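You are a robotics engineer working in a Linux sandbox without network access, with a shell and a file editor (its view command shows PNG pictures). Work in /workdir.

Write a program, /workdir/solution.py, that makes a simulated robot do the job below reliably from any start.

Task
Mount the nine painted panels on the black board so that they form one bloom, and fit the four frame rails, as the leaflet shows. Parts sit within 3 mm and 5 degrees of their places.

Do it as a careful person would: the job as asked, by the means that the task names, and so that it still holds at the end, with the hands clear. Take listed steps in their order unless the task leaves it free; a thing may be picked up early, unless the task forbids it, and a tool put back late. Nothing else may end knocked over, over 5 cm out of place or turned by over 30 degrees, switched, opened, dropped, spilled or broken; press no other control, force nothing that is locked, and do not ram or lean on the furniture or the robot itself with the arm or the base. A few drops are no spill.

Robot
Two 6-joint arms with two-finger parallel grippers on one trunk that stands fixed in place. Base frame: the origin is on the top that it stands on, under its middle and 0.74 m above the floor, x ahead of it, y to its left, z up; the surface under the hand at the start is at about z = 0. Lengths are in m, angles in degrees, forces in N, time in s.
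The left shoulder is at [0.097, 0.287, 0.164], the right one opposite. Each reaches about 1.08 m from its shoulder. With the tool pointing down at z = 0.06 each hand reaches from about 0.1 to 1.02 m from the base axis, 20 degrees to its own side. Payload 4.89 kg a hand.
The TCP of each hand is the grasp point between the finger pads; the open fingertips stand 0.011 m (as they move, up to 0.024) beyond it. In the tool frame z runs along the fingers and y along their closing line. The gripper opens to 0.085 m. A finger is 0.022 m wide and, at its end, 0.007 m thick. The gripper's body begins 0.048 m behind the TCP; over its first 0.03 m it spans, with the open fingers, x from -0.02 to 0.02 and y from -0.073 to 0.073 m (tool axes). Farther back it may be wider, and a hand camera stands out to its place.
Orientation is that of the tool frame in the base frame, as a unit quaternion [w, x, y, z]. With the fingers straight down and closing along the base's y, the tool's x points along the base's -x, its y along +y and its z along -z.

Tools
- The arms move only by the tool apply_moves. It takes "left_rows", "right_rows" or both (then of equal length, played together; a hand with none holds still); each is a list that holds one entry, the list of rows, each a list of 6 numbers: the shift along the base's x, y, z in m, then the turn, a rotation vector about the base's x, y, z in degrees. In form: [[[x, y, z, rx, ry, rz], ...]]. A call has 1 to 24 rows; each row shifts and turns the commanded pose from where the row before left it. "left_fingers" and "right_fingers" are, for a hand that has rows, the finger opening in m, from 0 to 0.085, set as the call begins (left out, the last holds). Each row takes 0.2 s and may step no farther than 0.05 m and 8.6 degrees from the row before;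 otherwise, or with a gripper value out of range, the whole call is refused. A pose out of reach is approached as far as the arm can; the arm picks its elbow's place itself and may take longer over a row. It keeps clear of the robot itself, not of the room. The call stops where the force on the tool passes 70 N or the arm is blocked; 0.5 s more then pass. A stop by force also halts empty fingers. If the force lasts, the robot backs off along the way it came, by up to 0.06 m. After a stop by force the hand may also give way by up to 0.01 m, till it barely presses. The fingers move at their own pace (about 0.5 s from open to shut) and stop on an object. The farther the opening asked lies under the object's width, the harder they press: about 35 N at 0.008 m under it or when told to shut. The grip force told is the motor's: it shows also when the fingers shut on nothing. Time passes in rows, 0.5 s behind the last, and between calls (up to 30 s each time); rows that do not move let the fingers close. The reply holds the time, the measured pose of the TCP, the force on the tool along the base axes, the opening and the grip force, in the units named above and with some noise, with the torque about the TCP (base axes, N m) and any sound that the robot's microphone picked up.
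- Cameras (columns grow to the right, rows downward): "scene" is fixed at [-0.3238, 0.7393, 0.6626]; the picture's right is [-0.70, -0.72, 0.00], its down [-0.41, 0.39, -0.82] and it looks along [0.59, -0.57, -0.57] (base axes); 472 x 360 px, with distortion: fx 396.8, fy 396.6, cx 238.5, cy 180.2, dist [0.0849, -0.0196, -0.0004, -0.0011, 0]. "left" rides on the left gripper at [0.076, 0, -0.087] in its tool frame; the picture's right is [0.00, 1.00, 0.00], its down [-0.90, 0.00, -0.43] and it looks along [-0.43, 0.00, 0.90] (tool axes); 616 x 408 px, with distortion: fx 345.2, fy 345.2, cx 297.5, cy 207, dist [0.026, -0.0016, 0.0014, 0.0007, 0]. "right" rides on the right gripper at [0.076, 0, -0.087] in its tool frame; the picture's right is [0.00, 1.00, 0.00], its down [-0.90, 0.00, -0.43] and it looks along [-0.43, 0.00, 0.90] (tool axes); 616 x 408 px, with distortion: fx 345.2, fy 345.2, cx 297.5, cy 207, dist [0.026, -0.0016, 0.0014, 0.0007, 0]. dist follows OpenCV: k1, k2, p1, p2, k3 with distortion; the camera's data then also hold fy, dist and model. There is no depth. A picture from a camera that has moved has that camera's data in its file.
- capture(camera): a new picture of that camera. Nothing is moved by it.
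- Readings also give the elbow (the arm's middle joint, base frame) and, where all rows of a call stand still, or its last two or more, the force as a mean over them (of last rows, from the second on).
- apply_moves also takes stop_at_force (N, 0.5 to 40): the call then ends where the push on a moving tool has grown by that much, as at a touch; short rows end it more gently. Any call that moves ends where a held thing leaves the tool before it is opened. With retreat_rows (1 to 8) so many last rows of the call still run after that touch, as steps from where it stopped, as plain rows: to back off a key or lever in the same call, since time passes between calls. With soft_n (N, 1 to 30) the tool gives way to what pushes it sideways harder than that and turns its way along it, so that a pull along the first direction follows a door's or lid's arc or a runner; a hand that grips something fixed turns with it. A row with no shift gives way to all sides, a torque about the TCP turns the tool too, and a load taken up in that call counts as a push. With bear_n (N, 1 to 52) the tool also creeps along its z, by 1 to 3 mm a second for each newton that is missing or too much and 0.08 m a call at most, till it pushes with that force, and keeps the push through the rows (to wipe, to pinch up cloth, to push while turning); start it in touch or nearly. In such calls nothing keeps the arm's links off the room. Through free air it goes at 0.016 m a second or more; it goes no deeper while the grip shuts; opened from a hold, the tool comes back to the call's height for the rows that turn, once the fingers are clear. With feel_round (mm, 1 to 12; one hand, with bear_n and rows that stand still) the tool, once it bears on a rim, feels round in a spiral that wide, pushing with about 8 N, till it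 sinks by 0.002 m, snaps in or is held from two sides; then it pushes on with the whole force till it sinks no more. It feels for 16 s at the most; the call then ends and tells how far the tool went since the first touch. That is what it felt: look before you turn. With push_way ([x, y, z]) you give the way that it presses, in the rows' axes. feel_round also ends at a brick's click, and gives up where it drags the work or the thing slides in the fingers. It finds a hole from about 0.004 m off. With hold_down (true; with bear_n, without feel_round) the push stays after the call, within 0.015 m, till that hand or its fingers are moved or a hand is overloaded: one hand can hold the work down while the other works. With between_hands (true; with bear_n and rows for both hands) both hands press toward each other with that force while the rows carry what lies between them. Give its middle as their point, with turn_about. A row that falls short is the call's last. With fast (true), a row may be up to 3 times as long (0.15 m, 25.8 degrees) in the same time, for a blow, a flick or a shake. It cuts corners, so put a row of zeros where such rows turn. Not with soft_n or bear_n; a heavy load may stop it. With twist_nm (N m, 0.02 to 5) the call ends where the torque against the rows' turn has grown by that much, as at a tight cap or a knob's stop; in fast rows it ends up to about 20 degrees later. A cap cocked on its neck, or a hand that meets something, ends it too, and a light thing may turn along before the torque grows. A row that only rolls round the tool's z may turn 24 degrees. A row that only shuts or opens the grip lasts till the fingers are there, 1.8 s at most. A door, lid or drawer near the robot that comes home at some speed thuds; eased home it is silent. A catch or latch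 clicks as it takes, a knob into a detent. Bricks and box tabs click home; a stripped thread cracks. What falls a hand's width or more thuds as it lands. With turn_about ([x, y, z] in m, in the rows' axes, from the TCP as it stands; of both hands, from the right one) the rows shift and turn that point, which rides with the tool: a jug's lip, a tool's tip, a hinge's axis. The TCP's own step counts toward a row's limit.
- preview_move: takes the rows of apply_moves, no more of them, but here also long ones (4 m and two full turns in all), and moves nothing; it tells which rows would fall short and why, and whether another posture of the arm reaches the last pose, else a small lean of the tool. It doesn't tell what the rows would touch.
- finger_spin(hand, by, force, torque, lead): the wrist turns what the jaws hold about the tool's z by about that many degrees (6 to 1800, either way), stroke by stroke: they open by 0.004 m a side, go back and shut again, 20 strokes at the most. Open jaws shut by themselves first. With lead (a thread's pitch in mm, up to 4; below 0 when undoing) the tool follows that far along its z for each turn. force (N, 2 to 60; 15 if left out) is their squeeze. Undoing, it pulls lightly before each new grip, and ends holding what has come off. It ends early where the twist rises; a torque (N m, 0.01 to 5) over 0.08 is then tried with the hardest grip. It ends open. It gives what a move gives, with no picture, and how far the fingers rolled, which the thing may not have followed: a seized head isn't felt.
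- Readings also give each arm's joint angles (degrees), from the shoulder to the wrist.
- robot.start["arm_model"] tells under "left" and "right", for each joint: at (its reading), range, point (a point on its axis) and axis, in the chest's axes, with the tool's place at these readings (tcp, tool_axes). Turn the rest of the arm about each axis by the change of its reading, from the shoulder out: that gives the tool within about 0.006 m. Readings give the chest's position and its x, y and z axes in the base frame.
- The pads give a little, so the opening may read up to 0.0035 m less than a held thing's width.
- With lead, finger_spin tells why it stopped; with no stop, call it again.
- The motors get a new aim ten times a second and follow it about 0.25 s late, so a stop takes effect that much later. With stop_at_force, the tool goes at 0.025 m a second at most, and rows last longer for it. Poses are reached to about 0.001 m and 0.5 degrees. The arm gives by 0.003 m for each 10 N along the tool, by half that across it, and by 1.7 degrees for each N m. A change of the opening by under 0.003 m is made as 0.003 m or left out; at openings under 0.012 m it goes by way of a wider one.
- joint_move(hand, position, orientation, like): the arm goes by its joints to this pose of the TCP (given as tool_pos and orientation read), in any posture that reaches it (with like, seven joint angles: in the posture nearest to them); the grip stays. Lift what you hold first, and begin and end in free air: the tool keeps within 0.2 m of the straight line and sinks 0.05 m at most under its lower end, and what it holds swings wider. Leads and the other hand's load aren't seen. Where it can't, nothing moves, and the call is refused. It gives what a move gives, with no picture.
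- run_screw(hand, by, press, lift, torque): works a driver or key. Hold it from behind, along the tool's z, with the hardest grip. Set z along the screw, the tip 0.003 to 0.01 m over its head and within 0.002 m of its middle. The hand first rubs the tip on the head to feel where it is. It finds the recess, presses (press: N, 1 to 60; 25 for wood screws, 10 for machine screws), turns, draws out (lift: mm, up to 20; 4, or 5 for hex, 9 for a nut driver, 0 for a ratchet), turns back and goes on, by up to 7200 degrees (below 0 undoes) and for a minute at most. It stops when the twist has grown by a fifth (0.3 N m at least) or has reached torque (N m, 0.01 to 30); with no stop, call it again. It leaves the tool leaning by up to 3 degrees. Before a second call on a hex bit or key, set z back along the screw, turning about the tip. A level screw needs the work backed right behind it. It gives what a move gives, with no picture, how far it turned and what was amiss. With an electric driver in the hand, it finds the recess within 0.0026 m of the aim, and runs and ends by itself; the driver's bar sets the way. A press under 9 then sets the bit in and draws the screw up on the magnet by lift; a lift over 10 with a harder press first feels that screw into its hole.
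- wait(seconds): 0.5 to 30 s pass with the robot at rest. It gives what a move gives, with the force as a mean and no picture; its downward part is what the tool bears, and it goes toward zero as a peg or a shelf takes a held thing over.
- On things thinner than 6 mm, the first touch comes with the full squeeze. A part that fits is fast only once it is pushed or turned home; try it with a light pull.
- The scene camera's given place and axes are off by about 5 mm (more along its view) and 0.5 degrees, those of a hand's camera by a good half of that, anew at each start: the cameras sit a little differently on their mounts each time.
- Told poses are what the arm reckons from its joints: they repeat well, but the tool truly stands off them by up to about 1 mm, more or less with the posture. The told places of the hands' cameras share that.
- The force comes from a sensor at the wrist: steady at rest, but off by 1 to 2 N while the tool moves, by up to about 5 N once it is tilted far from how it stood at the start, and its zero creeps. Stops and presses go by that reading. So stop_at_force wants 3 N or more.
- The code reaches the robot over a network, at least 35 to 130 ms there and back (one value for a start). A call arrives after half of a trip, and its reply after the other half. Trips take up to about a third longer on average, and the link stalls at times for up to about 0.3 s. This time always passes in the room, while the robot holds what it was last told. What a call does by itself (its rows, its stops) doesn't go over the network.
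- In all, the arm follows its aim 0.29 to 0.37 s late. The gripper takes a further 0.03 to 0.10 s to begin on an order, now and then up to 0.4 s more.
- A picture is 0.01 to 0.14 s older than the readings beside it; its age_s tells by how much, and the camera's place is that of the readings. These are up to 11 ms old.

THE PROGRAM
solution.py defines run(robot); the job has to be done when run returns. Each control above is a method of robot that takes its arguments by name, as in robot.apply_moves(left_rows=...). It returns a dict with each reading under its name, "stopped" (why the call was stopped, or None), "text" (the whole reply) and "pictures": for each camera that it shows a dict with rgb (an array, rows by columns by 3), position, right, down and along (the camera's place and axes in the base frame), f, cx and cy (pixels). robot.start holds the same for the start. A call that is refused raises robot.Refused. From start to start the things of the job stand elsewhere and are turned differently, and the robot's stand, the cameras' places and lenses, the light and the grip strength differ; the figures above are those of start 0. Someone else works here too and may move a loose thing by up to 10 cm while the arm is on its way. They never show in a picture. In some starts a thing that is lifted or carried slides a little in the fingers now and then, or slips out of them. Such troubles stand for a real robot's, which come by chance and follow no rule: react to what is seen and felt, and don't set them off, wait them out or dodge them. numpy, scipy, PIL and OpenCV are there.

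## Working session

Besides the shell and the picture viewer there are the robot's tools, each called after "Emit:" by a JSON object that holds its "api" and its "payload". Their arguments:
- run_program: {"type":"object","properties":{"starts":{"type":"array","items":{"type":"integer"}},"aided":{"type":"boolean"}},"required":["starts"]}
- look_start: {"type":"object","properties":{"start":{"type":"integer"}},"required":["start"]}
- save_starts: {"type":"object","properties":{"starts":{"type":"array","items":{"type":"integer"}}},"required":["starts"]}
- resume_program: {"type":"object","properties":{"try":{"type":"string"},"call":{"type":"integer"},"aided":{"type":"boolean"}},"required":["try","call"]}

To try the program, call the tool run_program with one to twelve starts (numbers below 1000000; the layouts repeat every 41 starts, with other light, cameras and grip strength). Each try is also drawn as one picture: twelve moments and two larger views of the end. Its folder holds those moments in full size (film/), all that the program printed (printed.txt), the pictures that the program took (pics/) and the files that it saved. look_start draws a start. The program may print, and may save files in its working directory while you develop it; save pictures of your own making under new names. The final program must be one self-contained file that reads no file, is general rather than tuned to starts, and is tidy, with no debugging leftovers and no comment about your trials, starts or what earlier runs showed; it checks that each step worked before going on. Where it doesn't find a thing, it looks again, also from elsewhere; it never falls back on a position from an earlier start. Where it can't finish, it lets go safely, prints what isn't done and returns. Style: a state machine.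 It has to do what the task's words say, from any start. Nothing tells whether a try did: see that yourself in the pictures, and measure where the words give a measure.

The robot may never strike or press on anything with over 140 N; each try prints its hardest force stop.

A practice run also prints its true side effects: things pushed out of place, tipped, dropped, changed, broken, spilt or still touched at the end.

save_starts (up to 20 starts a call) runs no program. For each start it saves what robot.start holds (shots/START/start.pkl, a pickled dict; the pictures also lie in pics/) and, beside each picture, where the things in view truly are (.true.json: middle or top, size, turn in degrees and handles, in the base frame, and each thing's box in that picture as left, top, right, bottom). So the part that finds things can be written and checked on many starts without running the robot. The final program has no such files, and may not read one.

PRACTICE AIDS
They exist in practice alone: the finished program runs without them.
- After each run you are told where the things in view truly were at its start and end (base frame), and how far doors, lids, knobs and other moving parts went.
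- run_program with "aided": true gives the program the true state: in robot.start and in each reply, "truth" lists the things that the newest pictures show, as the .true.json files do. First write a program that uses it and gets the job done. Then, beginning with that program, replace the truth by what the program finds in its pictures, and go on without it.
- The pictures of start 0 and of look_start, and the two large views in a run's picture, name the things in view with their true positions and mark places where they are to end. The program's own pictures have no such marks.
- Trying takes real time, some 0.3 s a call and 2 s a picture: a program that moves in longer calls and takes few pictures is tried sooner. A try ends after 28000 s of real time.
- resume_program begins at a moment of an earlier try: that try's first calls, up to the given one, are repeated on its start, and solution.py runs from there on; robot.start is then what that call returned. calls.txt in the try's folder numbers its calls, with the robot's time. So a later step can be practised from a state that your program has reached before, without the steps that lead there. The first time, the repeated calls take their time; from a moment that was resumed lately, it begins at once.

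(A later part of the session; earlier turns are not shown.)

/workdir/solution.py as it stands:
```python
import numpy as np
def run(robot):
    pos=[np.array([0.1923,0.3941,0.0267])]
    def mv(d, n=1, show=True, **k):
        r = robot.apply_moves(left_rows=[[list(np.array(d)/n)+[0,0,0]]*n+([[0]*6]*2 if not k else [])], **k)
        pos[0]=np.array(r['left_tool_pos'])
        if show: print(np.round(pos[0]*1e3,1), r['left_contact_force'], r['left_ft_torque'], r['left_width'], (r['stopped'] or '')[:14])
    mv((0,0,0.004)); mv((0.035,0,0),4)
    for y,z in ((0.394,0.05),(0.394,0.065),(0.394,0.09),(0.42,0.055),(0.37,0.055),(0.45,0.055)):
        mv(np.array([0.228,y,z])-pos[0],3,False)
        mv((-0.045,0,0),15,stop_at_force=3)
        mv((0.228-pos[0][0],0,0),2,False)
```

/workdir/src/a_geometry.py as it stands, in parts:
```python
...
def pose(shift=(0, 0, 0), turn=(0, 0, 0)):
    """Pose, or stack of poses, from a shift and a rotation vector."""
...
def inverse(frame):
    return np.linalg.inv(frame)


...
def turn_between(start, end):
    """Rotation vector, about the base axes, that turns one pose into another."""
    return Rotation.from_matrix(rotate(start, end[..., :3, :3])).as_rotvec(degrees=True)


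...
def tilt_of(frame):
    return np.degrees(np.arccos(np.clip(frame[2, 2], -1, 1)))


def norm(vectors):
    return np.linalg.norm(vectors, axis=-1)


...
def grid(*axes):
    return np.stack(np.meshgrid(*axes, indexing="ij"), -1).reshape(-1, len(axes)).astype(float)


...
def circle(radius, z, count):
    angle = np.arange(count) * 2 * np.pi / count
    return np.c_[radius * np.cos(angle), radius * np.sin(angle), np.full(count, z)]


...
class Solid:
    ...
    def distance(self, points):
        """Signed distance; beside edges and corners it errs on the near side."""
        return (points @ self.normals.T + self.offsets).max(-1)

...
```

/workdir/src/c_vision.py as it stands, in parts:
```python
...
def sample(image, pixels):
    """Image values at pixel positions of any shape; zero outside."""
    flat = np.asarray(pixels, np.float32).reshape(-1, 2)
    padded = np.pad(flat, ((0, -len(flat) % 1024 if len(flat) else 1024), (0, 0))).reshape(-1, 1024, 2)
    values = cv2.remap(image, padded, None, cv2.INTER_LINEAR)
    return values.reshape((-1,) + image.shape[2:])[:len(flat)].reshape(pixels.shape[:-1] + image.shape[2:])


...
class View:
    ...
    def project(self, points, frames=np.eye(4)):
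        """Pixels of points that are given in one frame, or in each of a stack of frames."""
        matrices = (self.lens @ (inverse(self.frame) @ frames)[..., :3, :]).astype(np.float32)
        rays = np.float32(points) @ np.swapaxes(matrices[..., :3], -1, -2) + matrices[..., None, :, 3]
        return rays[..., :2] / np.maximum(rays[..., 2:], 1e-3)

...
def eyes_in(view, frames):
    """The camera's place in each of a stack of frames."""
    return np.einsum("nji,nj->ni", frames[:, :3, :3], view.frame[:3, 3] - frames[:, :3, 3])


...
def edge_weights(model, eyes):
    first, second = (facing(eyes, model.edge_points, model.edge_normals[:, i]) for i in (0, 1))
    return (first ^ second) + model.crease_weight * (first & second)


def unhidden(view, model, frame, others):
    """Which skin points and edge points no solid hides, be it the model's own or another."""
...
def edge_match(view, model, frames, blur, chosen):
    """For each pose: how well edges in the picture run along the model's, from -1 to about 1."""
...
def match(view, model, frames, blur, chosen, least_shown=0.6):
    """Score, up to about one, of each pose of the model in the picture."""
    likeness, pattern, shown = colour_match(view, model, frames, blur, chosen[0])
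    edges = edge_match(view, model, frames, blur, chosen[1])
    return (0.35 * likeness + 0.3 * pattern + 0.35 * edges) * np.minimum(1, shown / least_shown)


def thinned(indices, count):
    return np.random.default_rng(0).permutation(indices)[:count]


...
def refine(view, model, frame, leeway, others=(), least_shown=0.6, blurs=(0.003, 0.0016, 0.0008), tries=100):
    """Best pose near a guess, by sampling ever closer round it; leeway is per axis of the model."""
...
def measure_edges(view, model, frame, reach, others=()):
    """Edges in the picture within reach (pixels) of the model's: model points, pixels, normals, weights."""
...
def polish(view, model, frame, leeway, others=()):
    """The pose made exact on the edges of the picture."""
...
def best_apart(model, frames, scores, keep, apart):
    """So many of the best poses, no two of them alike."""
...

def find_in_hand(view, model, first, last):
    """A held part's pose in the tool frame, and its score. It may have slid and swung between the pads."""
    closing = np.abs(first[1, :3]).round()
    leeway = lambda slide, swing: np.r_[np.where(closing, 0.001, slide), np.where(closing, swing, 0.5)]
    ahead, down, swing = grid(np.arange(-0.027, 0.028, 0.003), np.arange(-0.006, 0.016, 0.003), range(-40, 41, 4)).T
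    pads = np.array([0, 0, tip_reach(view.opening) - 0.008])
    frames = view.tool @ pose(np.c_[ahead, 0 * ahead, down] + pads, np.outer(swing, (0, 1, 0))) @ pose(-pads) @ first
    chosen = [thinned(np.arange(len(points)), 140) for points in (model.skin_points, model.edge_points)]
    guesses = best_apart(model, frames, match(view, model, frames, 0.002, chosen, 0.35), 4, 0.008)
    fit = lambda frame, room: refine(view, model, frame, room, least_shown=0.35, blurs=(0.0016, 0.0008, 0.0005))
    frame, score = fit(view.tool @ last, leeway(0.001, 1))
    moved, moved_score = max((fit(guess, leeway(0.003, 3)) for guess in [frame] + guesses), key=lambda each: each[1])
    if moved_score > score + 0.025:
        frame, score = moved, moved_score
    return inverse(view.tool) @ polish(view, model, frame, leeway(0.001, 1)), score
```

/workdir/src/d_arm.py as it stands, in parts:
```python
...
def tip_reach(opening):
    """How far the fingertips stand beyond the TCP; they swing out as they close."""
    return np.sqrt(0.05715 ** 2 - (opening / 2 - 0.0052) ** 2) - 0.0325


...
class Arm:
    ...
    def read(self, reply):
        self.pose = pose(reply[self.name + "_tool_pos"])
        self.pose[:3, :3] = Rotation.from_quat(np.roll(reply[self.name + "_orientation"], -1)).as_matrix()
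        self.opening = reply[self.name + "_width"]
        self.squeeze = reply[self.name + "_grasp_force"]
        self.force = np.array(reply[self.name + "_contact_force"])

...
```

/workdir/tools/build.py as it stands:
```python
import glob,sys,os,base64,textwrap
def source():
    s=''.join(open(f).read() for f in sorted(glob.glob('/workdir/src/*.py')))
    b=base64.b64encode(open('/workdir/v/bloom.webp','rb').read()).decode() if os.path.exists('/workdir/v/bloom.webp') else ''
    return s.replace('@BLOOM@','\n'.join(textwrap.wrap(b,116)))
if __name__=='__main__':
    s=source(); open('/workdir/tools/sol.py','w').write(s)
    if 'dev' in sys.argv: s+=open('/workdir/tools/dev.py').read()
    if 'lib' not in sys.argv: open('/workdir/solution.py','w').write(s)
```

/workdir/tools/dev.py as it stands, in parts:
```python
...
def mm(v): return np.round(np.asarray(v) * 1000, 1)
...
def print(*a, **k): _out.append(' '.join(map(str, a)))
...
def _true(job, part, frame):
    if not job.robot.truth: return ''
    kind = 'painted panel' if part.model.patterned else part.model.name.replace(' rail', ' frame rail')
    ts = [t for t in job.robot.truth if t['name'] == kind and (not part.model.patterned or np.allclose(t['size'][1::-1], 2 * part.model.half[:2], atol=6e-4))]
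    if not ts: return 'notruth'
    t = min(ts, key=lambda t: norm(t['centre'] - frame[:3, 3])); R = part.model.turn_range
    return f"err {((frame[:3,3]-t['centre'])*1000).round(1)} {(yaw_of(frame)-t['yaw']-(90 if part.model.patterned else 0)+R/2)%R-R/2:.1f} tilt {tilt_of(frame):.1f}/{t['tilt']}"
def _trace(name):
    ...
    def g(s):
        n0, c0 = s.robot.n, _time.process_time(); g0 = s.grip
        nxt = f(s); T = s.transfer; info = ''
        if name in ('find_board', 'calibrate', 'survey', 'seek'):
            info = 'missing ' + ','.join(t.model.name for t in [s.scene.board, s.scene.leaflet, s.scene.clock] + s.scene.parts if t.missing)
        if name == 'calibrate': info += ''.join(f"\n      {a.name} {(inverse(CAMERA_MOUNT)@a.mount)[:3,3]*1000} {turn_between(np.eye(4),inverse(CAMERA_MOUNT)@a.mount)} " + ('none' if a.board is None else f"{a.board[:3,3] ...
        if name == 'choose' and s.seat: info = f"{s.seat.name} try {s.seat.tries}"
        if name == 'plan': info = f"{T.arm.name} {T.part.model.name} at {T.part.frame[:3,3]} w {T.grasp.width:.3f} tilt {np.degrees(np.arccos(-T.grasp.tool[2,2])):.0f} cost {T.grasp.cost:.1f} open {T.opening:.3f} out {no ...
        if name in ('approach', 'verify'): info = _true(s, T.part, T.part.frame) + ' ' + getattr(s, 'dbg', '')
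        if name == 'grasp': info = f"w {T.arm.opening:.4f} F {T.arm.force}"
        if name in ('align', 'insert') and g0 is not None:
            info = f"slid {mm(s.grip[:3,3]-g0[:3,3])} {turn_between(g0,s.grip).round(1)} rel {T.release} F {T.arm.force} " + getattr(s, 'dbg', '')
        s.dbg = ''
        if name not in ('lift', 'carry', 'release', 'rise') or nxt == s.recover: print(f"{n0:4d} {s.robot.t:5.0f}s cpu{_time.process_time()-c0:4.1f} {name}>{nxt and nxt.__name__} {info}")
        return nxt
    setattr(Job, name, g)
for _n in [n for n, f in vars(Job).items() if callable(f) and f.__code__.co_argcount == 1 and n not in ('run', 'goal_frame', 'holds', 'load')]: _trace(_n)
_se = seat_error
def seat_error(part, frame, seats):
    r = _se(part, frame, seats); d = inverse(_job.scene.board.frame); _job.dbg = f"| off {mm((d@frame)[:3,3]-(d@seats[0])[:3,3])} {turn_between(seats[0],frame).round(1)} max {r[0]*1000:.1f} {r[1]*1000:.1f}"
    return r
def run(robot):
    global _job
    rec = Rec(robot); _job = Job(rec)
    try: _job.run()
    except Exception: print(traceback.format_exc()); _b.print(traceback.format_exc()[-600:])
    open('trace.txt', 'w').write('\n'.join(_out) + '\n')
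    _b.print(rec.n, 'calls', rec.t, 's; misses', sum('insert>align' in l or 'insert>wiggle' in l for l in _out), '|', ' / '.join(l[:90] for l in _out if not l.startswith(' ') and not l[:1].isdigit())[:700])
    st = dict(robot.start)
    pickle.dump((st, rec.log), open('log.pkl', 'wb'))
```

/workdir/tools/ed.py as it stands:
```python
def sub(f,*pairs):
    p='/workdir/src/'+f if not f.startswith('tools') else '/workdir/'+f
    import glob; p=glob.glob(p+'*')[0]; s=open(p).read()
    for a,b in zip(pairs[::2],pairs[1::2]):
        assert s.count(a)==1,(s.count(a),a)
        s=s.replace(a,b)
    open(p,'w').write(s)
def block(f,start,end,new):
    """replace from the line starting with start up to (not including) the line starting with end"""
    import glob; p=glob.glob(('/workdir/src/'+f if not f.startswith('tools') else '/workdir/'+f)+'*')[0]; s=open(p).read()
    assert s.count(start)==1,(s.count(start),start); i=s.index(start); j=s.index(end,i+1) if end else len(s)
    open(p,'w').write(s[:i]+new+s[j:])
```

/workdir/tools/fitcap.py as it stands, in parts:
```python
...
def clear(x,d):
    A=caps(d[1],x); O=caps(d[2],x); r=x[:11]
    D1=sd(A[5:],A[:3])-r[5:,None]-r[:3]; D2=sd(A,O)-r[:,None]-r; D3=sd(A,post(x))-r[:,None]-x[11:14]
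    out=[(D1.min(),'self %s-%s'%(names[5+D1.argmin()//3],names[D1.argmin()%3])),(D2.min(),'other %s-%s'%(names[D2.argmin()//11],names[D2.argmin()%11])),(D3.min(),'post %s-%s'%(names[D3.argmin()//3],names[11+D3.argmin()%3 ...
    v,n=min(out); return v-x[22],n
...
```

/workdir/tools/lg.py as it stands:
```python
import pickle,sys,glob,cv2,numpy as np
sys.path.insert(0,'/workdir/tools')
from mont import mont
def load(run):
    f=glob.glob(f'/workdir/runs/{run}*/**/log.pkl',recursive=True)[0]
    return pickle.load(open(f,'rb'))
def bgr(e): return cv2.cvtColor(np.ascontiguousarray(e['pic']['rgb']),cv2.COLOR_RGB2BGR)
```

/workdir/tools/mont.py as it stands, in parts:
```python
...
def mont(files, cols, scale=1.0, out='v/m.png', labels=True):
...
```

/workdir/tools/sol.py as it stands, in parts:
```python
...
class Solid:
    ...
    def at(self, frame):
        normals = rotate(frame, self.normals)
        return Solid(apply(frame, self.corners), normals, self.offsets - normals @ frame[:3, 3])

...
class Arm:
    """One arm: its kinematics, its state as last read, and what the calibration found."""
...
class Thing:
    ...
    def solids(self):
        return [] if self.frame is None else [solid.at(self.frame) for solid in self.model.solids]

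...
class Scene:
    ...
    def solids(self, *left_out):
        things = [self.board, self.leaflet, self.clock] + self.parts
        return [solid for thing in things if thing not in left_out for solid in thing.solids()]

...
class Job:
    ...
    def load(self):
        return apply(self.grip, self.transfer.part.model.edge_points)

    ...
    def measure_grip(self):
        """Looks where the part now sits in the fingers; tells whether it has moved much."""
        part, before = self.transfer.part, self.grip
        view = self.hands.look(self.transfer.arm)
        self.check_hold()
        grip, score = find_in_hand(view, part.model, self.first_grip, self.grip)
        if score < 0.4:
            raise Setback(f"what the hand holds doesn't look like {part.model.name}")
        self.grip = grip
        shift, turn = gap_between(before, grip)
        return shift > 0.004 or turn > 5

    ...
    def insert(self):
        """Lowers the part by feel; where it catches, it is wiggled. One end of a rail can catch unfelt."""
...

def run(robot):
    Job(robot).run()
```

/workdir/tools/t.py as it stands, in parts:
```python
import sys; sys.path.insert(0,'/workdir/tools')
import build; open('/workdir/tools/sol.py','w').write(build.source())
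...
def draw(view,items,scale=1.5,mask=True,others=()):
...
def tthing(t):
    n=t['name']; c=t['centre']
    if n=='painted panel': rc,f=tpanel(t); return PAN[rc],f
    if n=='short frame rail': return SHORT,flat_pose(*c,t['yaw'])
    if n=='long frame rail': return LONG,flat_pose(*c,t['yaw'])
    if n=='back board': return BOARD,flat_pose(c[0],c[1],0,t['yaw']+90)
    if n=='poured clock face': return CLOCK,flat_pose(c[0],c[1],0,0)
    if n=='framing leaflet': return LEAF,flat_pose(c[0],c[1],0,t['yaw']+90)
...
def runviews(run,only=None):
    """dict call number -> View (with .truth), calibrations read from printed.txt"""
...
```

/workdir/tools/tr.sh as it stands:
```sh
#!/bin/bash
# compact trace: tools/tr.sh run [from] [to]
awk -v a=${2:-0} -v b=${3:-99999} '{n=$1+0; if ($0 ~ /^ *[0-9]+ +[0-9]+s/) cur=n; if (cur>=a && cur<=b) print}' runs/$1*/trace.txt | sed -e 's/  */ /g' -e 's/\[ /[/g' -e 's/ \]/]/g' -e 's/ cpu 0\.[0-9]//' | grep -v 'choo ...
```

```bash
cd /workdir && cat > tools/inhand.py <<'E'
import sys; sys.path.insert(0,'/workdir/tools')
from t import *
def cases(run,only=None):
    """(call, view, model, first grip from truth, truth entry) for each in-hand picture"""
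    d=glob.glob(f'/workdir/runs/{run}*')[0]; st,log=pickle.load(open(d+'/log.pkl','rb')); V=runviews(run)
    held=False; lastv=None; g=0
    for i,(name,kw,e) in enumerate(log,1):
        if name=='apply_moves':
            for h in('left','right'):
                if h+'_fingers' in kw and not np.any(kw[h+'_rows']):
                    held=e[h+'_grasp_force']>10 and e[h+'_width']>0.012
                    if held:
                        a=Arm(h,st); a.read(e); g+=1
                        t0=min([t for t in lastv.truth if tthing(t) and tthing(t)[0].name[:5] in('panel','short','long ')],key=lambda t:tthing(t)[0].solids[0].at(tthing(t)[1]).distance(a.pose[:3,3]+0.02*a.pose[:3,2]))
                        m,f=tthing(t0); first=inverse(a.pose)@f; first[1,3]=0; held=t0['tilt']<2
        if name=='capture':
            v=lastv=V[i]
            if held and v.opening<0.08 and log[i-2][2][v.arm.name+'_grasp_force']>10 and (only is None or i in only):
                T=[t for t in v.truth if tthing(t) and tthing(t)[0] is m]
                if T: yield i,g,v,m,first,min(T,key=lambda t:norm(t['centre']-(v.tool@first)[:3,3]))
if __name__=='__main__':
    n=bad=0; E=[]
    for run in sys.argv[1:]:
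        lg=None
        for i,g,v,m,first,t in cases(run):
            if g!=lg: last=first; lg=g
            t0=time.time(); last,sc=find_in_hand(v,m,first,last); F=v.tool@last; er=(F[:3,3]-t['centre'])*1000; n+=1
            if norm(er[:2])>1.8 or abs(er[2])>3 or abs(tilt_of(F)-t['tilt'])>3 or sc<.55:
                bad+=1; print(run[4:],i,m.name,f'{sc:.2f} slid',((last-first)[:3,3]*1000).round(1),f'{turn_between(first,last)[1]:.1f} err',er.round(1),f"tilt {tilt_of(F):.1f}/{t['tilt']} {time.time()-t0:.1f}s")
            else: E.append(er)
    print(n,'pictures',bad,'bad; mean',np.mean(E,0),'sd',np.std(E,0))
E
cat > /tmp/c.py <<'E'
import sys; sys.path.insert(0,'/workdir/tools')
from inhand import *
ims=[]
for run,only in (('012_start15',(115,202,392)),('012_start4',(277,303,314))):
    for i,g,v,m,first,t in cases(run,only):
        gr,sc=find_in_hand(v,m,first,first)
        im=draw(v,[(m,v.tool@gr)],1.0,mask=True)
        for u in v.project(m.edge_points[::2],v.tool@first):
            if np.abs(u).max()<3000: cv2.circle(im,tuple(u.round().astype(int)),1,(0,255,0),-1)
        cv2.putText(im,f'{i} {sc:.2f}',(6,16),0,.55,(0,0,255),2); ims.append(im[:,90:-90])
mont(ims,3,1,'v/a.png')
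E
python3 /tmp/c.py
```

```text
(no output)
```

View /workdir/v/a.png

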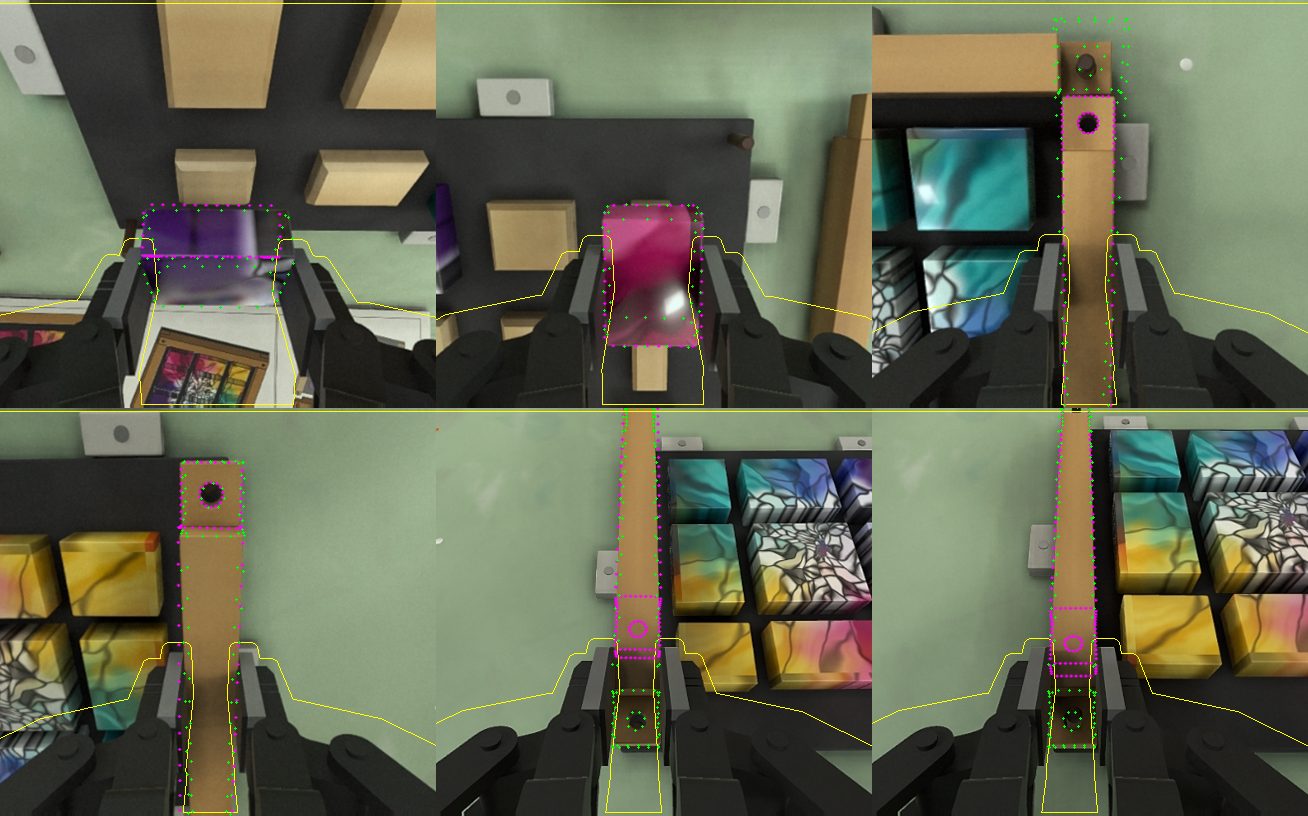

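```bash
cd /workdir && cat > /tmp/e.py <<'E'
import sys; sys.path.insert(0,'/workdir/tools')
from ed import *
sub('c_','''    closing = np.abs(first[1, :3]).round()
''','''    view.clear[3:-3, 3:-3] = 1          # the fingers hide nothing of what lies between them
    closing = np.abs(first[1, :3]).round()
''')
E
python3 /tmp/e.py; (python3 tools/inhand.py 012_start15 012_start4 > /tmp/o1 &  python3 tools/inhand.py 012_start3 012_start5 > /tmp/o2; wait); cat /tmp/o1 /tmp/o2
```

```text
start15 115 panel 3 0.65 slid [ 3.  -1.5 16.1] 27.2 err [  5.2  -1.1 -15.7] tilt 26.9/0 0.4s
start15 119 panel 3 0.63 slid [-0.6 -2.5 20.1] 26.6 err [ 10.1  -2.7 -17.9] tilt 26.7/0 0.5s
start15 122 panel 3 0.65 slid [-0.5 -2.2 20.1] 26.6 err [ 10.6  -1.8 -17.3] tilt 26.8/0 0.5s
start15 126 panel 3 0.59 slid [-0.6 -2.2 20.4] 26.9 err [ 17.2  -2.4 -10.6] tilt 1.8/27 0.6s
start15 129 panel 3 0.64 slid [-0.8 -2.1 19.9] 26.8 err [ 17.3  -2.4 -10.4] tilt 0.8/27 0.6s
start15 133 panel 3 0.60 slid [-0.9 -2.  19.8] 26.7 err [ 17.2  -1.9 -10. ] tilt 0.3/27 0.5s
start15 136 panel 3 0.65 slid [-1.1 -2.1 20.2] 26.4 err [ 17.6  -2.2 -10.5] tilt 0.5/27 0.7s
start15 140 panel 3 0.61 slid [-1.9 -2.1 20. ] 25.7 err [17.8 -1.9 -9.8] tilt 2.0/26 0.5s
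start15 202 panel 9 0.68 slid [ 1.2 -0.4  0.7] -15.0 err [ 0.2 -1.9 -0.8] tilt 15.0/0 0.6s
start15 206 panel 9 0.68 slid [ 1.3 -0.4  0.5] -15.0 err [ 0.6 -1.3  0. ] tilt 14.2/1 0.6s
start15 381 long rail 0.74 slid [-18.8   0.5  -9.6] -25.1 err [-0.5 -1.3 -4.3] tilt 25.0/27 0.5s
start15 392 long rail 0.78 slid [-20.3   0.8  -2.3] -16.2 err [ 0.6  0.7 -7.6] tilt 3.4/7 0.5s
start4 303 short rail 0.86 slid [22.1 -0.1 26.1] -5.5 err [34.2  0.3 -0. ] tilt 5.8/0 0.3s
start4 307 short rail 0.86 slid [20.   0.3 27.8] -6.6 err [33.8 -0.4  1.8] tilt 4.8/1 0.4s
start4 310 short rail 0.87 slid [19.1  0.3 28.7] -6.9 err [33.8 -0.6  0.1] tilt 5.6/1 0.4s
start4 314 short rail 0.87 slid [16.7  0.1 30.1] -8.2 err [33.9  0.4  2.2] tilt 4.0/0 0.4s
start4 389 long rail 0.72 slid [-27.1   1.4  30.7] 38.3 err [ -0.8  14.6 -38.5] tilt 38.3/0 0.5s
start4 393 long rail 0.73 slid [-27.2   2.1  30.9] 38.6 err [ -2.4  13.9 -38.9] tilt 39.4/1 0.5s
65 pictures 18 bad; mean [ 0.148  0.153 -0.845] sd [0.506 0.312 0.439]
start3 399 long rail 0.82 slid [-0.9  0.   2. ] -1.2 err [-0.7  0.2 -3.5] tilt 1.0/0 0.5s
start3 433 long rail 0.77 slid [-0.4 -0.6  0.1] -1.0 err [ 0.  -0.6 -1.8] tilt 3.4/0 0.5s
start5 364 long rail 0.82 slid [-0.3 -0.4  1.6] 3.7 err [ 0.4 -1.   1.8] tilt 2.7/6 0.3s
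start5 367 long rail 0.84 slid [22.  -0.   2.9] 7.6 err [ 0.4 21.5 -0.7] tilt 6.5/5 0.3s
start5 371 long rail 0.83 slid [21.3 -0.   2.1] 6.0 err [ 0.7 20.7 -1.9] tilt 1.2/0 0.3s
start5 374 long rail 0.83 slid [20.8 -0.1  1.9] 5.8 err [ 0.1 20.4 -1.7] tilt 1.3/1 0.3s
start5 378 long rail 0.83 slid [21.1  0.   2.8] 7.8 err [ 0.3 20.3 -1.1] tilt 2.1/3 0.3s
start5 381 long rail 0.82 slid [21.6  0.   2.9] 8.3 err [ 0.3 21.2 -1.4] tilt 2.6/3 0.3s
start5 385 long rail 0.83 slid [20.8 -0.   2. ] 8.8 err [ 0.7 20.6 -2.2] tilt 0.3/1 0.3s
78 pictures 9 bad; mean [-0.013  0.029 -1.1  ] sd [0.631 0.452 0.594]
```

```bash
cd /workdir && cat > /tmp/e.py <<'E'
import sys; sys.path.insert(0,'/workdir/tools')
from ed import *
block('c_','def find_in_hand',None,'''def edge_evidence(view, model, frame):
    """Length, in pixels, of the model's edges that the picture bears out, less a share of those it doesn't."""
    shown = unhidden(view, model, frame, ())[1]
    shown = shown[sample(view.clear, view.project(model.edge_points[shown], frame)) > 0.99]
    spans = lambda points: edge_spans(view, model, frame, points)
    points, pixels, _, weights = measure_edges(view, model, frame, 2.5)
    hits = np.minimum(1, 2 * weights) * np.exp(-(norm(pixels - view.project(points, frame)) / 1.2) ** 2)
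    expected = edge_weights(model, eyes_in(view, frame[None]))[0, shown] ** 2
    return hits @ spans(points) - 0.35 * expected @ spans(model.edge_points[shown])


def edge_spans(view, model, frame, points):
    """The length in the picture for which each of these edge points stands."""
    distances = norm(points[:, None] - model.edge_points)
    ways = model.edge_ways[distances.argmin(1)]
    steps = np.where((distances > 1e-6) & (np.abs(ways @ model.edge_ways.T) > 0.8), distances, 1).min(1)
    return norm(view.project(points + np.minimum(steps, 0.006)[:, None] * ways, frame) - view.project(points, frame))


def find_in_hand(view, model, first, last):
    """A held part's pose in the tool frame, and its score. It may have slid and swung between the pads."""
    view.clear[3:-3, 3:-3] = 1          # the fingers hide nothing of what lies between them
    closing = np.abs(first[1, :3]).round()
    leeway = lambda slide, swing: np.r_[np.where(closing, 0.001, slide), np.where(closing, swing, 0.5)]
    ahead, down, swing = grid(np.arange(-0.024, 0.025, 0.003), np.arange(-0.003, 0.013, 0.003), range(-36, 37, 4)).T
    pads = np.array([0, 0, tip_reach(view.opening) - 0.008])
    frames = view.tool @ pose(np.c_[ahead, 0 * ahead, down] + pads, np.outer(swing, (0, 1, 0))) @ pose(-pads) @ first
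    chosen = [thinned(np.arange(len(points)), 140) for points in (model.skin_points, model.edge_points)]
    guesses = best_apart(model, frames, match(view, model, frames, 0.0016, chosen, 0.35), 3, 0.008)
    guesses += best_apart(model, frames, edge_match(view, model, frames, 0.0012, chosen[1]), 4, 0.006)

    def fit(guess, room, bonus):
        frame, score = refine(view, model, guess, room, least_shown=0.35, blurs=(0.0012, 0.0006))
        frame = polish(view, model, frame, room / 2)
        return edge_evidence(view, model, frame) + 300 * score + bonus, frame, score

    fits = [fit(view.tool @ last, leeway(0.0012, 1.5), 60), fit(view.tool @ last, leeway(0.004, 4), 30)]
    fits += [fit(guess, leeway(0.002, 3), 0) for guess in guesses]
    find_in_hand.fits = fits
    _, frame, score = max(fits, key=lambda each: each[0])
    return inverse(view.tool) @ frame, score
''')
E
python3 /tmp/e.py; cat > tools/inhand2.py <<'E'
import sys; sys.path.insert(0,'/workdir/tools')
from inhand import *
rng=np.random.default_rng(1); res={'plain':[], 'slip':[]}
for run in sys.argv[1:]:
    lg=None
    for i,g,v,m,first,t in cases(run):
        if g!=lg: last=first; lg=g
        for kind in res:
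            if kind=='plain': f0,l0=first,last
            else:
                pads=np.array([0,0,tip_reach(v.opening)-0.008]); big=rng.random()<.5
                D=pose(np.array([rng.uniform(-15,15)*big+rng.normal(),0,rng.uniform(2,8)])/1000+pads,(0,rng.uniform(-25,25)*big+2*rng.normal(),0))@pose(-pads)
                f0=l0=inverse(D)@last
            t0=time.time(); gr,sc=find_in_hand(v,m,f0,l0); F=v.tool@gr; er=(F[:3,3]-t['centre'])*1000
            bad=norm(er[:2])>2 or abs(er[2])>3.5 or abs(tilt_of(F)-t['tilt'])>4
            ev=np.array([x[0] for x in find_in_hand.fits])
            res[kind].append((bad,ev.max(),sc))
            if kind=='plain': last=gr
            if bad: print(run[9:],i,kind,m.name,f'{sc:.2f} err',er.round(0),f"tilt {tilt_of(F):.0f}/{t['tilt']}",ev.round(0).astype(int))
            if bad and kind=='plain': last=first; break
for k,r in res.items():
    r=np.array(r); print(k,len(r),'bad',r[:,0].sum(),'good evidence pct',np.percentile(r[r[:,0]==0,1],[0,10,50]),'score',np.percentile(r[r[:,0]==0,2],[0,10,50]),f'{time.time()-t0:.1f}s')
E
(python3 tools/inhand2.py 012_start15 012_start4 > /tmp/o1 &  python3 tools/inhand2.py 012_start3 012_start5 > /tmp/o2; wait); cat /tmp/o1 /tmp/o2
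```

```text
4 366 slip long rail 0.77 err [0. 0. 4.] tilt 4/1 [295 299 544 502 340 544 526 514 510]
plain 65 bad 0.0 good evidence pct [453.848 494.004 591.203] score [0.457 0.531 0.736] 0.5s
slip 65 bad 1.0 good evidence pct [401.194 453.851 567.023] score [0.459 0.529 0.743] 0.5s
3 374 slip long rail 0.82 err [-0. 27. -3.] tilt 1/0 [562 602 602 593 550 602 594 591 609]
3 381 slip long rail 0.79 err [-1.  1. -5.] tilt 5/2 [323 632 577 574 537 574 577 524 575]
3 399 slip long rail 0.83 err [-1.  0. -4.] tilt 1/0 [308 562 543 629 641 543 629 561 494]
3 419 slip long rail 0.74 err [ -0. -22.  -2.] tilt 3/3 [377 409 358 335 589 605 569 563 571]
3 437 slip long rail 0.78 err [-0. -1. -4.] tilt 4/1 [311 352 415 356 606 415 452 622 631]
5 206 slip panel 2 0.66 err [ 1. -1. -1.] tilt 4/0 [394 480 458 396 217 438 459 409 363]
5 360 plain long rail 0.83 err [ 0. 24. -3.] tilt 1/0 [614 614 590 619 527 593 619 603 582]
5 381 slip long rail 0.81 err [ 0.  1. -4.] tilt 5/3 [429 593 629 638 564 628 564 627 619]
5 385 slip long rail 0.84 err [ 1. 33. -2.] tilt 0/1 [433 647 622 604 649 597 620 604 615]
plain 78 bad 1.0 good evidence pct [474.599 527.68  676.536] score [0.555 0.629 0.792] 0.3s
slip 77 bad 8.0 good evidence pct [443.165 469.442 650.025] score [0.54  0.625 0.77 ] 0.3s
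```

```bash
cd /workdir && cat > /tmp/c.py <<'E'
import sys; sys.path.insert(0,'/workdir/tools')
from inhand import *
ims=[]
for run,only in (('012_start5',(360,385)),('012_start3',(374,419))):
    for i,g,v,m,first,t in cases(run,only):
        gr,sc=find_in_hand(v,m,first,first); f=find_in_hand.fits[0][1]
        im=draw(v,[(m,f)],1.3,mask=False)
        cv2.putText(im,f'{i} {sc:.2f}',(240,16),0,.55,(0,0,255),2); ims.append(im[:,230:-230])
mont(ims,4,1,'v/a.png')
E
python3 /tmp/c.py
```

```text
(no output)
```

View /workdir/v/a.png

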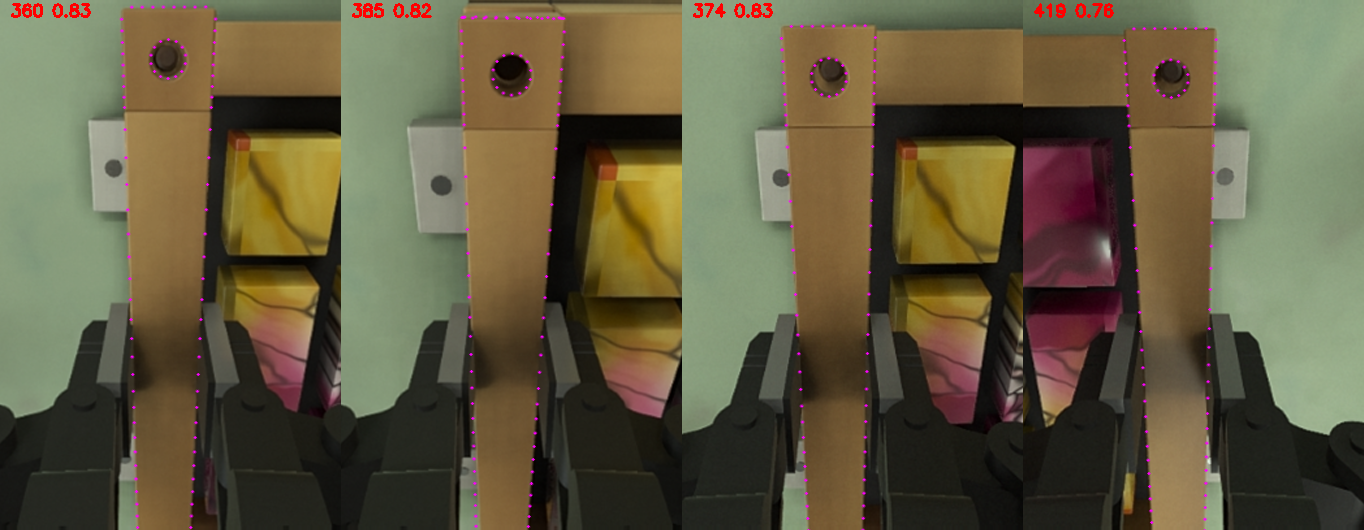

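```bash
cd /workdir && cat > /tmp/e.py <<'E'
import sys; sys.path.insert(0,'/workdir/tools')
from ed import *
sub('c_','''    chosen = [thinned(np.arange(len(points)), 140) for points in (model.skin_points, model.edge_points)]
    guesses = best''','''    ends = grid((-model.half[0], model.half[0]), (0,), model.half[2:])
    frames = frames[sample(view.clear, view.project(ends, frames)).max(1) > 0]
    chosen = [thinned(np.arange(len(points)), 140) for points in (model.skin_points, model.edge_points)]
    guesses = best''',
'''    fits += [fit(guess, leeway(0.002, 3), 0) for guess in guesses]
''','''    fits += [fit(guess, leeway(0.002, 3), 0) for guess in guesses]
''',
'''    guesses = best_apart(model, frames, match(view, model, frames, 0.0016, chosen, 0.35), 3, 0.008)
    guesses += best_apart(model, frames, edge_match(view, model, frames, 0.0012, chosen[1]), 4, 0.006)
''','''    guesses = []
    if len(frames):
        guesses += best_apart(model, frames, match(view, model, frames, 0.0016, chosen, 0.35), 3, 0.008)
        guesses += best_apart(model, frames, edge_match(view, model, frames, 0.0012, chosen[1]), 4, 0.006)
''')
sub('h_','if score < 0.4:','if score < 0.35:')
sub('tools/dev.py',"not in ('run', 'goal_frame', 'holds', 'load')","not in ('run', 'goal_frame', 'holds', 'load', 'check_hold', 'held_grasp', 'measure_grip')",
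"def seat_error(part, frame, seats):\n    r = _se(part, frame, seats)","def seat_error(part, frame, seats):\n    r = _se(part, frame, seats)",
"if name in ('approach', 'verify'): info = _true(s, T.part, T.part.frame) + ' ' + getattr(s, 'dbg', '')",
"if name == 'approach': info = _true(s, T.part, T.part.frame)\n        if name == 'verify': info = s.seat.name + ' ' + _true(s, s.part, s.part.frame) + ' ' + getattr(s, 'dbg', '')\n        if name == 'insert': info = f'dz {mm(T.arm.pose[2,3]-s.aim[2,3])} calls {s.robot.n-n0} F {T.arm.force}'",
"name in ('align', 'insert') and g0 is not None:","name in ('align', 'check_entry') and g0 is not None:",
'''rel {T.release} F {T.arm.force} " + getattr(s, 'dbg', '')''','''rel {T.release} " + (getattr(s, 'dbg', '') + ' ' + _true(s, T.part, s._held) if name == 'check_entry' else _true(s, T.part, s._held))''',
"sum('insert>align' in l or 'insert>wiggle' in l for l in _out)","sum('check_entry>align' in l for l in _out), 'presses', sum('press>' in l for l in _out)",
"def run(robot):","""_fh = find_in_hand
def find_in_hand(view, *a):
    r = _fh(view, *a); _job._held = view.tool @ r[0]
    return r
def run(robot):""")
sub('c_','    find_in_hand.fits = fits\n','')
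sub('tools/inhand2.py',"ev=np.array([x[0] for x in find_in_hand.fits])","ev=np.zeros(1)")
E
python3 /tmp/e.py; python3 tools/build.py dev; python3 -m pyflakes tools/sol.py 2>/dev/null | head; python3 tools/inhand2.py 012_start5
```

```text
plain 34 bad 0.0 good evidence pct [0. 0. 0.] score [0.57  0.628 0.753] 0.4s
slip 34 bad 0.0 good evidence pct [0. 0. 0.] score [0.575 0.62  0.748] 0.4s
```

Emit:
{"api": "run_program", "payload": {"starts": [3,15,4,5], "aided": true}}

```text
start 3: the program ran to its end; ended at 814 s after 479 calls; force stops 0; side effects: none; picture: runs/015_start3/film.png
truly, at the start (base frame, m): painted panel middle [0.377, 0.553, 0.009], turned 112.0 degrees; painted panel middle [0.489, 0.351, 0.009], turned 130.0 degrees; painted panel middle [0.342, 0.376, 0.009], turned -85.0 degrees; painted panel middle [0.473, 0.493, 0.009], turned -16.0 degrees; painted panel middle [0.413, 0.255, 0.009], turned 133.0 degrees; painted panel middle [0.166, 0.032, 0.009], turned 135.0 degrees; painted panel middle [0.305, 0.482, 0.009], turned -7.0 degrees; painted panel middle [0.069, 0.221, 0.009], turned -1.0 degrees; short frame rail middle [0.252, -0.074, 0.011], turned 8.0 degrees; long frame rail middle [0.364, -0.134, 0.011], turned 4.0 degrees; short frame rail middle [0.282, -0.192, 0.011], turned -1.0 degrees; long frame rail middle [0.419, -0.291, 0.011], turned -175.0 degrees; framing leaflet middle [0.653, 0.041, 0.133], turned -91.0 degrees; back board middle [0.332, 0.08, 0.016], turned -90.0 degrees
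truly, at the end (base frame, m): painted panel middle [0.387, 0.145, 0.018], turned -90.0 degrees; painted panel middle [0.387, 0.085, 0.018], turned -90.0 degrees; painted panel middle [0.387, 0.02, 0.018], turned -90.0 degrees; painted panel middle [0.326, 0.145, 0.018], turned -90.0 degrees; painted panel middle [0.326, 0.085, 0.018], turned -90.0 degrees; painted panel middle [0.327, 0.02, 0.018], turned -90.0 degrees; painted panel middle [0.271, 0.144, 0.018], turned -90.0 degrees; painted panel middle [0.272, 0.084, 0.018], turned -90.0 degrees; painted panel middle [0.272, 0.02, 0.018], turned -90.0 degrees; short frame rail middle [0.332, -0.026, 0.02], turned 0.0 degrees; long frame rail middle [0.43, 0.081, 0.02], turned 90.0 degrees; short frame rail middle [0.331, 0.185, 0.02], turned 0.0 degrees; long frame rail middle [0.234, 0.08, 0.02], turned -90.0 degrees; back board middle [0.332, 0.08, 0.016], turned -90.0 degrees; framing leaflet middle [0.653, 0.041, 0.133], turned -91.0 degrees; poured clock face middle [0.337, -0.38, 0.034], turned -70.0 degrees
479 calls 814.0 s; misses 0 presses 0 | grasp: the fingers met something on the way down to panel 3 / Not done: left short rail

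start 15: the program ran to its end; ended at 488 s after 285 calls; force stops 0; side effects: none; picture: runs/015_start15/film.png
truly, at the start (base frame, m): painted panel middle [0.458, 0.286, 0.009], turned 118.0 degrees; painted panel middle [0.182, 0.307, 0.009], turned -102.0 degrees; painted panel middle [0.17, 0.393, 0.009], turned 3.0 degrees; painted panel middle [0.37, 0.396, 0.009], turned 123.0 degrees; painted panel middle [0.337, 0.267, 0.009], turned 24.0 degrees; painted panel middle [0.516, 0.387, 0.009], turned 12.0 degrees; painted panel middle [0.54, 0.325, 0.009], turned 7.0 degrees; painted panel middle [0.26, 0.534, 0.009], turned -160.0 degrees; short frame rail middle [0.186, -0.098, 0.011], turned 2.0 degrees; short frame rail middle [0.379, -0.149, 0.011], turned 6.0 degrees; long frame rail middle [0.31, -0.235, 0.011], turned 3.0 degrees; framing leaflet middle [0.669, 0.005, 0.133], turned -94.0 degrees; back board middle [0.332, 0.08, 0.016], turned -90.0 degrees; poured clock face middle [0.337, -0.38, 0.034], turned -70.0 degrees
truly, at the end (base frame, m): painted panel middle [0.387, 0.145, 0.018], turned -90.0 degrees; painted panel middle [0.387, 0.084, 0.018], turned -90.0 degrees; painted panel middle [0.17, 0.393, 0.009], turned 3.0 degrees; painted panel middle [0.327, 0.145, 0.018], turned -90.0 degrees; painted panel middle [0.327, 0.085, 0.018], turned -90.0 degrees; painted panel middle [0.326, 0.02, 0.018], turned -90.0 degrees; painted panel middle [0.271, 0.144, 0.018], turned -90.0 degrees; short frame rail middle [0.186, -0.098, 0.011], turned 2.0 degrees; long frame rail middle [0.173, 0.07, 0.011], turned -89.0 degrees; short frame rail middle [0.379, -0.149, 0.011], turned 6.0 degrees; long frame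 rail middle [0.31, -0.235, 0.011], turned 3.0 degrees; poured clock face middle [0.337, -0.38, 0.034], turned -70.0 degrees; drying puck middle [0.337, -0.38, 0.015], turned -90.0 degrees; clock case middle [0.357, -0.6, 0.021], turned -90.0 degrees; clock leaflet middle [0.646, -0.6, 0.133], turned -90.0 degrees
285 calls 487.7 s; misses 0 presses 0 | plan: no way to take panel 3 to its seat / plan: no way to take panel 3 to its seat / Not done: panel 3, left short rail, right short rail, far long rail, near long rail

start 4: the program ran to its end; ended at 977 s after 503 calls; force stops 0; side effects: none; picture: runs/015_start4/film.png
truly, at the start (base frame, m): painted panel middle [0.474, 0.188, 0.009], turned -70.0 degrees; painted panel middle [0.41, 0.284, 0.009], turned -73.0 degrees; painted panel middle [0.362, 0.481, 0.009], turned 157.0 degrees; painted panel middle [0.174, 0.004, 0.009], turned 66.0 degrees; painted panel middle [0.269, 0.251, 0.009], turned -123.0 degrees; painted panel middle [0.529, 0.386, 0.009], turned 10.0 degrees; painted panel middle [0.153, 0.11, 0.009], turned -139.0 degrees; painted panel middle [0.173, 0.24, 0.009], turned 129.0 degrees; painted panel middle [0.293, 0.347, 0.009], turned -52.0 degrees; short frame rail middle [0.344, -0.146, 0.011], turned 173.0 degrees; long frame rail middle [0.382, -0.2, 0.011], turned -3.0 degrees; short frame rail middle [0.307, -0.278, 0.011], turned -2.0 degrees; long frame rail middle [0.304, -0.342, 0.011], turned -170.0 degrees; framing leaflet middle [0.617, 0.064, 0.133], turned -90.0 degrees; poured clock face middle [0.337, -0.43, 0.034], turned -70.0 degrees; back board middle [0.332, 0.03, 0.016], turned -90.0 degrees
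truly, at the end (base frame, m): painted panel middle [0.387, 0.096, 0.018], turned -90.0 degrees; painted panel middle [0.387, 0.035, 0.018], turned -89.0 degrees; painted panel middle [0.387, -0.03, 0.018], turned -90.0 degrees; painted panel middle [0.326, 0.096, 0.018], turned -90.0 degrees; painted panel middle [0.326, 0.036, 0.018], turned -90.0 degrees; painted panel middle [0.327, -0.029, 0.018], turned -90.0 degrees; painted panel middle [0.271, 0.095, 0.018], turned -90.0 degrees; painted panel middle [0.272, 0.035, 0.018], turned -90.0 degrees; painted panel middle [0.271, -0.029, 0.018], turned -90.0 degrees; short frame rail middle [0.332, -0.074, 0.02], turned -180.0 degrees; long frame rail middle [0.43, 0.031, 0.02], turned -90.0 degrees; short frame rail middle [0.332, 0.136, 0.02], turned 0.0 degrees; long frame rail middle [0.234, 0.031, 0.02], turned -90.0 degrees; back board middle [0.332, 0.031, 0.016], turned -90.0 degrees; framing leaflet middle [0.617, 0.064, 0.133], turned -90.0 degrees
503 calls 977.2 s; misses 0 presses 2 | release: the right arm did not get through: out of reach / plan: no way to take long rail to its seat / plan: no way to take long rail to its seat / plan: no way to take long rail to its seat / plan: no way to take long rail to its seat / long rail doesn't sit in its seat / long rail doesn't sit in its seat / Not done: left short rail

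start 5: the program ran to its end; ended at 828 s after 476 calls; force stops 0; side effects: none; picture: runs/015_start5/film.png
truly, at the start (base frame, m): painted panel middle [0.295, 0.25, 0.009], turned -22.0 degrees; painted panel middle [0.215, 0.451, 0.009], turned -135.0 degrees; painted panel middle [0.404, 0.323, 0.009], turned -104.0 degrees; painted panel middle [0.257, 0.352, 0.009], turned -12.0 degrees; painted panel middle [0.41, 0.208, 0.009], turned -165.0 degrees; painted panel middle [0.388, 0.411, 0.009], turned -16.0 degrees; painted panel middle [0.448, 0.511, 0.009], turned -85.0 degrees; painted panel middle [0.519, 0.235, 0.009], turned -138.0 degrees; short frame rail middle [0.254, -0.153, 0.011], turned -4.0 degrees; long frame rail middle [0.332, -0.197, 0.011], turned 0.0 degrees; short frame rail middle [0.339, -0.249, 0.011], turned 0.0 degrees; long frame rail middle [0.283, -0.292, 0.011], turned -2.0 degrees; framing leaflet middle [0.601, -0.099, 0.133], turned -101.0 degrees; back board middle [0.332, 0.03, 0.016], turned -90.0 degrees
truly, at the end (base frame, m): painted panel middle [0.387, 0.094, 0.018], turned -90.0 degrees; painted panel middle [0.387, 0.034, 0.018], turned -90.0 degrees; painted panel middle [0.386, -0.03, 0.018], turned -90.0 degrees; painted panel middle [0.327, 0.095, 0.018], turned -90.0 degrees; painted panel middle [0.326, 0.035, 0.018], turned -90.0 degrees; painted panel middle [0.326, -0.03, 0.018], turned -90.0 degrees; painted panel middle [0.271, 0.095, 0.018], turned -90.0 degrees; painted panel middle [0.271, 0.035, 0.018], turned -90.0 degrees; painted panel middle [0.271, -0.03, 0.018], turned -90.0 degrees; short frame rail middle [0.331, -0.076, 0.02], turned 0.0 degrees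; long frame rail middle [0.234, 0.03, 0.02], turned 90.0 degrees; short frame rail middle [0.332, 0.135, 0.02], turned 0.0 degrees; long frame rail middle [0.43, 0.029, 0.02], turned -90.0 degrees; back board middle [0.331, 0.03, 0.016], turned -90.0 degrees; poured clock face middle [0.337, -0.43, 0.034], turned -70.0 degrees; framing leaflet middle [0.601, -0.099, 0.133], turned -101.0 degrees
476 calls 827.8 s; misses 0 presses 0 | grasp: the fingers met something on the way down to short rail / Not done: left short rail
```

```bash
cd /workdir; grep -n -B4 -A4 "met something" runs/015_start3/trace.txt | cut -c1-170; tools/tr.sh 015_start3 330 | tail -32
```

```text
13-  90   188s cpu 1.0 verify>choose panel 7 err [-0.5 -0.5 -0.3] 0.5 tilt 0.4/0 | off [-0.4 -0.3 -0.3] [-0.1 -0.4  0.5] max 0.7 -0.2
14-  92   188s cpu 0.0 choose>plan panel 3 try 1
15-  92   188s cpu 0.1 plan>approach left panel 3 at [0.16  0.228 0.009] w 0.043 tilt 10 cost 1.0 open 0.065 out 0.000 rel 0.0 SEAT
16-  92   193s cpu 0.8 approach>grasp err [-0.   0.2 -0.3] 0.7 tilt 0.0/0
17:grasp: the fingers met something on the way down to panel 3
18-  99   197s cpu 0.0 recover>let_go 
19-  99   198s cpu 0.0 let_go>choose 
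20- 100   198s cpu 0.0 choose>seek panel 3 try 1
21- 100   202s cpu 1.0 seek>choose missing long rail
 356 597s verify>choose far long rail err [0.2 0.3 -0.2] -0.1 tilt 0.8/0 | off [0.9 0.6 -0.2] [0.4 0.7 -0.1] max 1.3 0.7
 358 597s choose>seek near long rail try 0
 358 612s cpu 4.3 seek>choose missing 
 367 612s cpu 1.1 plan>approach left long rail at [0.419 -0.29 0.011] w 0.018 tilt 0 cost 1.4 open 0.040 out 0.018 rel 0.0055 SEAT
 367 635s approach>grasp err [-1.2 -0.7 -0.1] 0.5 tilt 0.0/0
 376 640s grasp>lift w 0.0180 F [0.5 0.3 0.5]
 383 654s align>insert slid [0.4 -0.2 0.8] [0. -0.4 -0.1] rel 0.0055 err [-0.1 -0.3 -1.3] -0.4 tilt 0.0/0
 387 662s insert>check_entry dz 5.2 calls 2 F [0.5 0.8 -1.2]
 389 662s check_entry>release slid [-0. 0.1 0.2] [0.1 0.1 -0.1] rel 0.0055 | off [-0.1 0.3 5.3] [-0.2 -0. 0.2] max 0.7 5.6 err [-0.8 0.1 -1.7] 0.2 tilt 0.2/0
 394 668s verify>choose near long rail err [-0.7 0.3 0.3] 0.2 tilt 0.4/0 | off [-0. 0.6 0.3] [0.1 -0.3 0.2] max 0.7 0.5
 396 668s choose>inspect near long rail try 1
 396 685s cpu 3.0 inspect>verify 
 405 688s verify>choose left short rail err [-0.1 -0. -1.] 0.1 tilt 2.3/0 | off [-0.5 0.2 -1.] [2.3 0.2 0.1] max 0.9 -0.3
 408 688s choose>inspect left short rail try 2
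 408 705s cpu 2.9 inspect>verify 
 417 708s verify>choose left short rail err [-0.2 0.6 -1.3] 0.2 tilt 2.5/0 | off [-0.6 0.8 -1.3] [2.5 -0.3 0.2] max 1.7 -0.3
 420 708s choose>inspect left short rail try 3
 420 725s cpu 2.6 inspect>verify 
 429 728s verify>choose left short rail err [-0.4 0.2 0.9] 0.1 tilt 2.1/0 | off [-0.7 0.4 0.9] [2.1 0.3 0.1] max 1.2 1.7
 432 728s choose>inspect left short rail try 4
 432 745s cpu 3.0 inspect>verify 
 441 748s verify>choose left short rail err [-0.2 0.2 -1.3] 0.2 tilt 2.2/0 | off [-0.6 0.4 -1.3] [2.2 -0.1 0.2] max 1.3 -0.7
 444 748s choose>inspect left short rail try 5
 444 769s cpu 2.9 inspect>verify 
 454 773s verify>choose left short rail err [-0.9 -0.1 0.7] 0.2 tilt 1.7/0 | off [-1.3 0.1 0.7] [1.6 0.4 0.2] max 1.6 1.6
 457 773s choose>inspect left short rail try 6
 457 794s cpu 2.8 inspect>verify 
 467 798s verify>choose left short rail err [-0.6 0.5 -1.4] 0.2 tilt 2.5/0 | off [-1. 0.7 -1.4] [2.5 -0.3 0.2] max 1.9 -0.5
 470 798s choose>inspect left short rail try 7
 470 814s cpu 2.6 inspect>finish 
 479 814s finish>None 
Not done: left short rail
```

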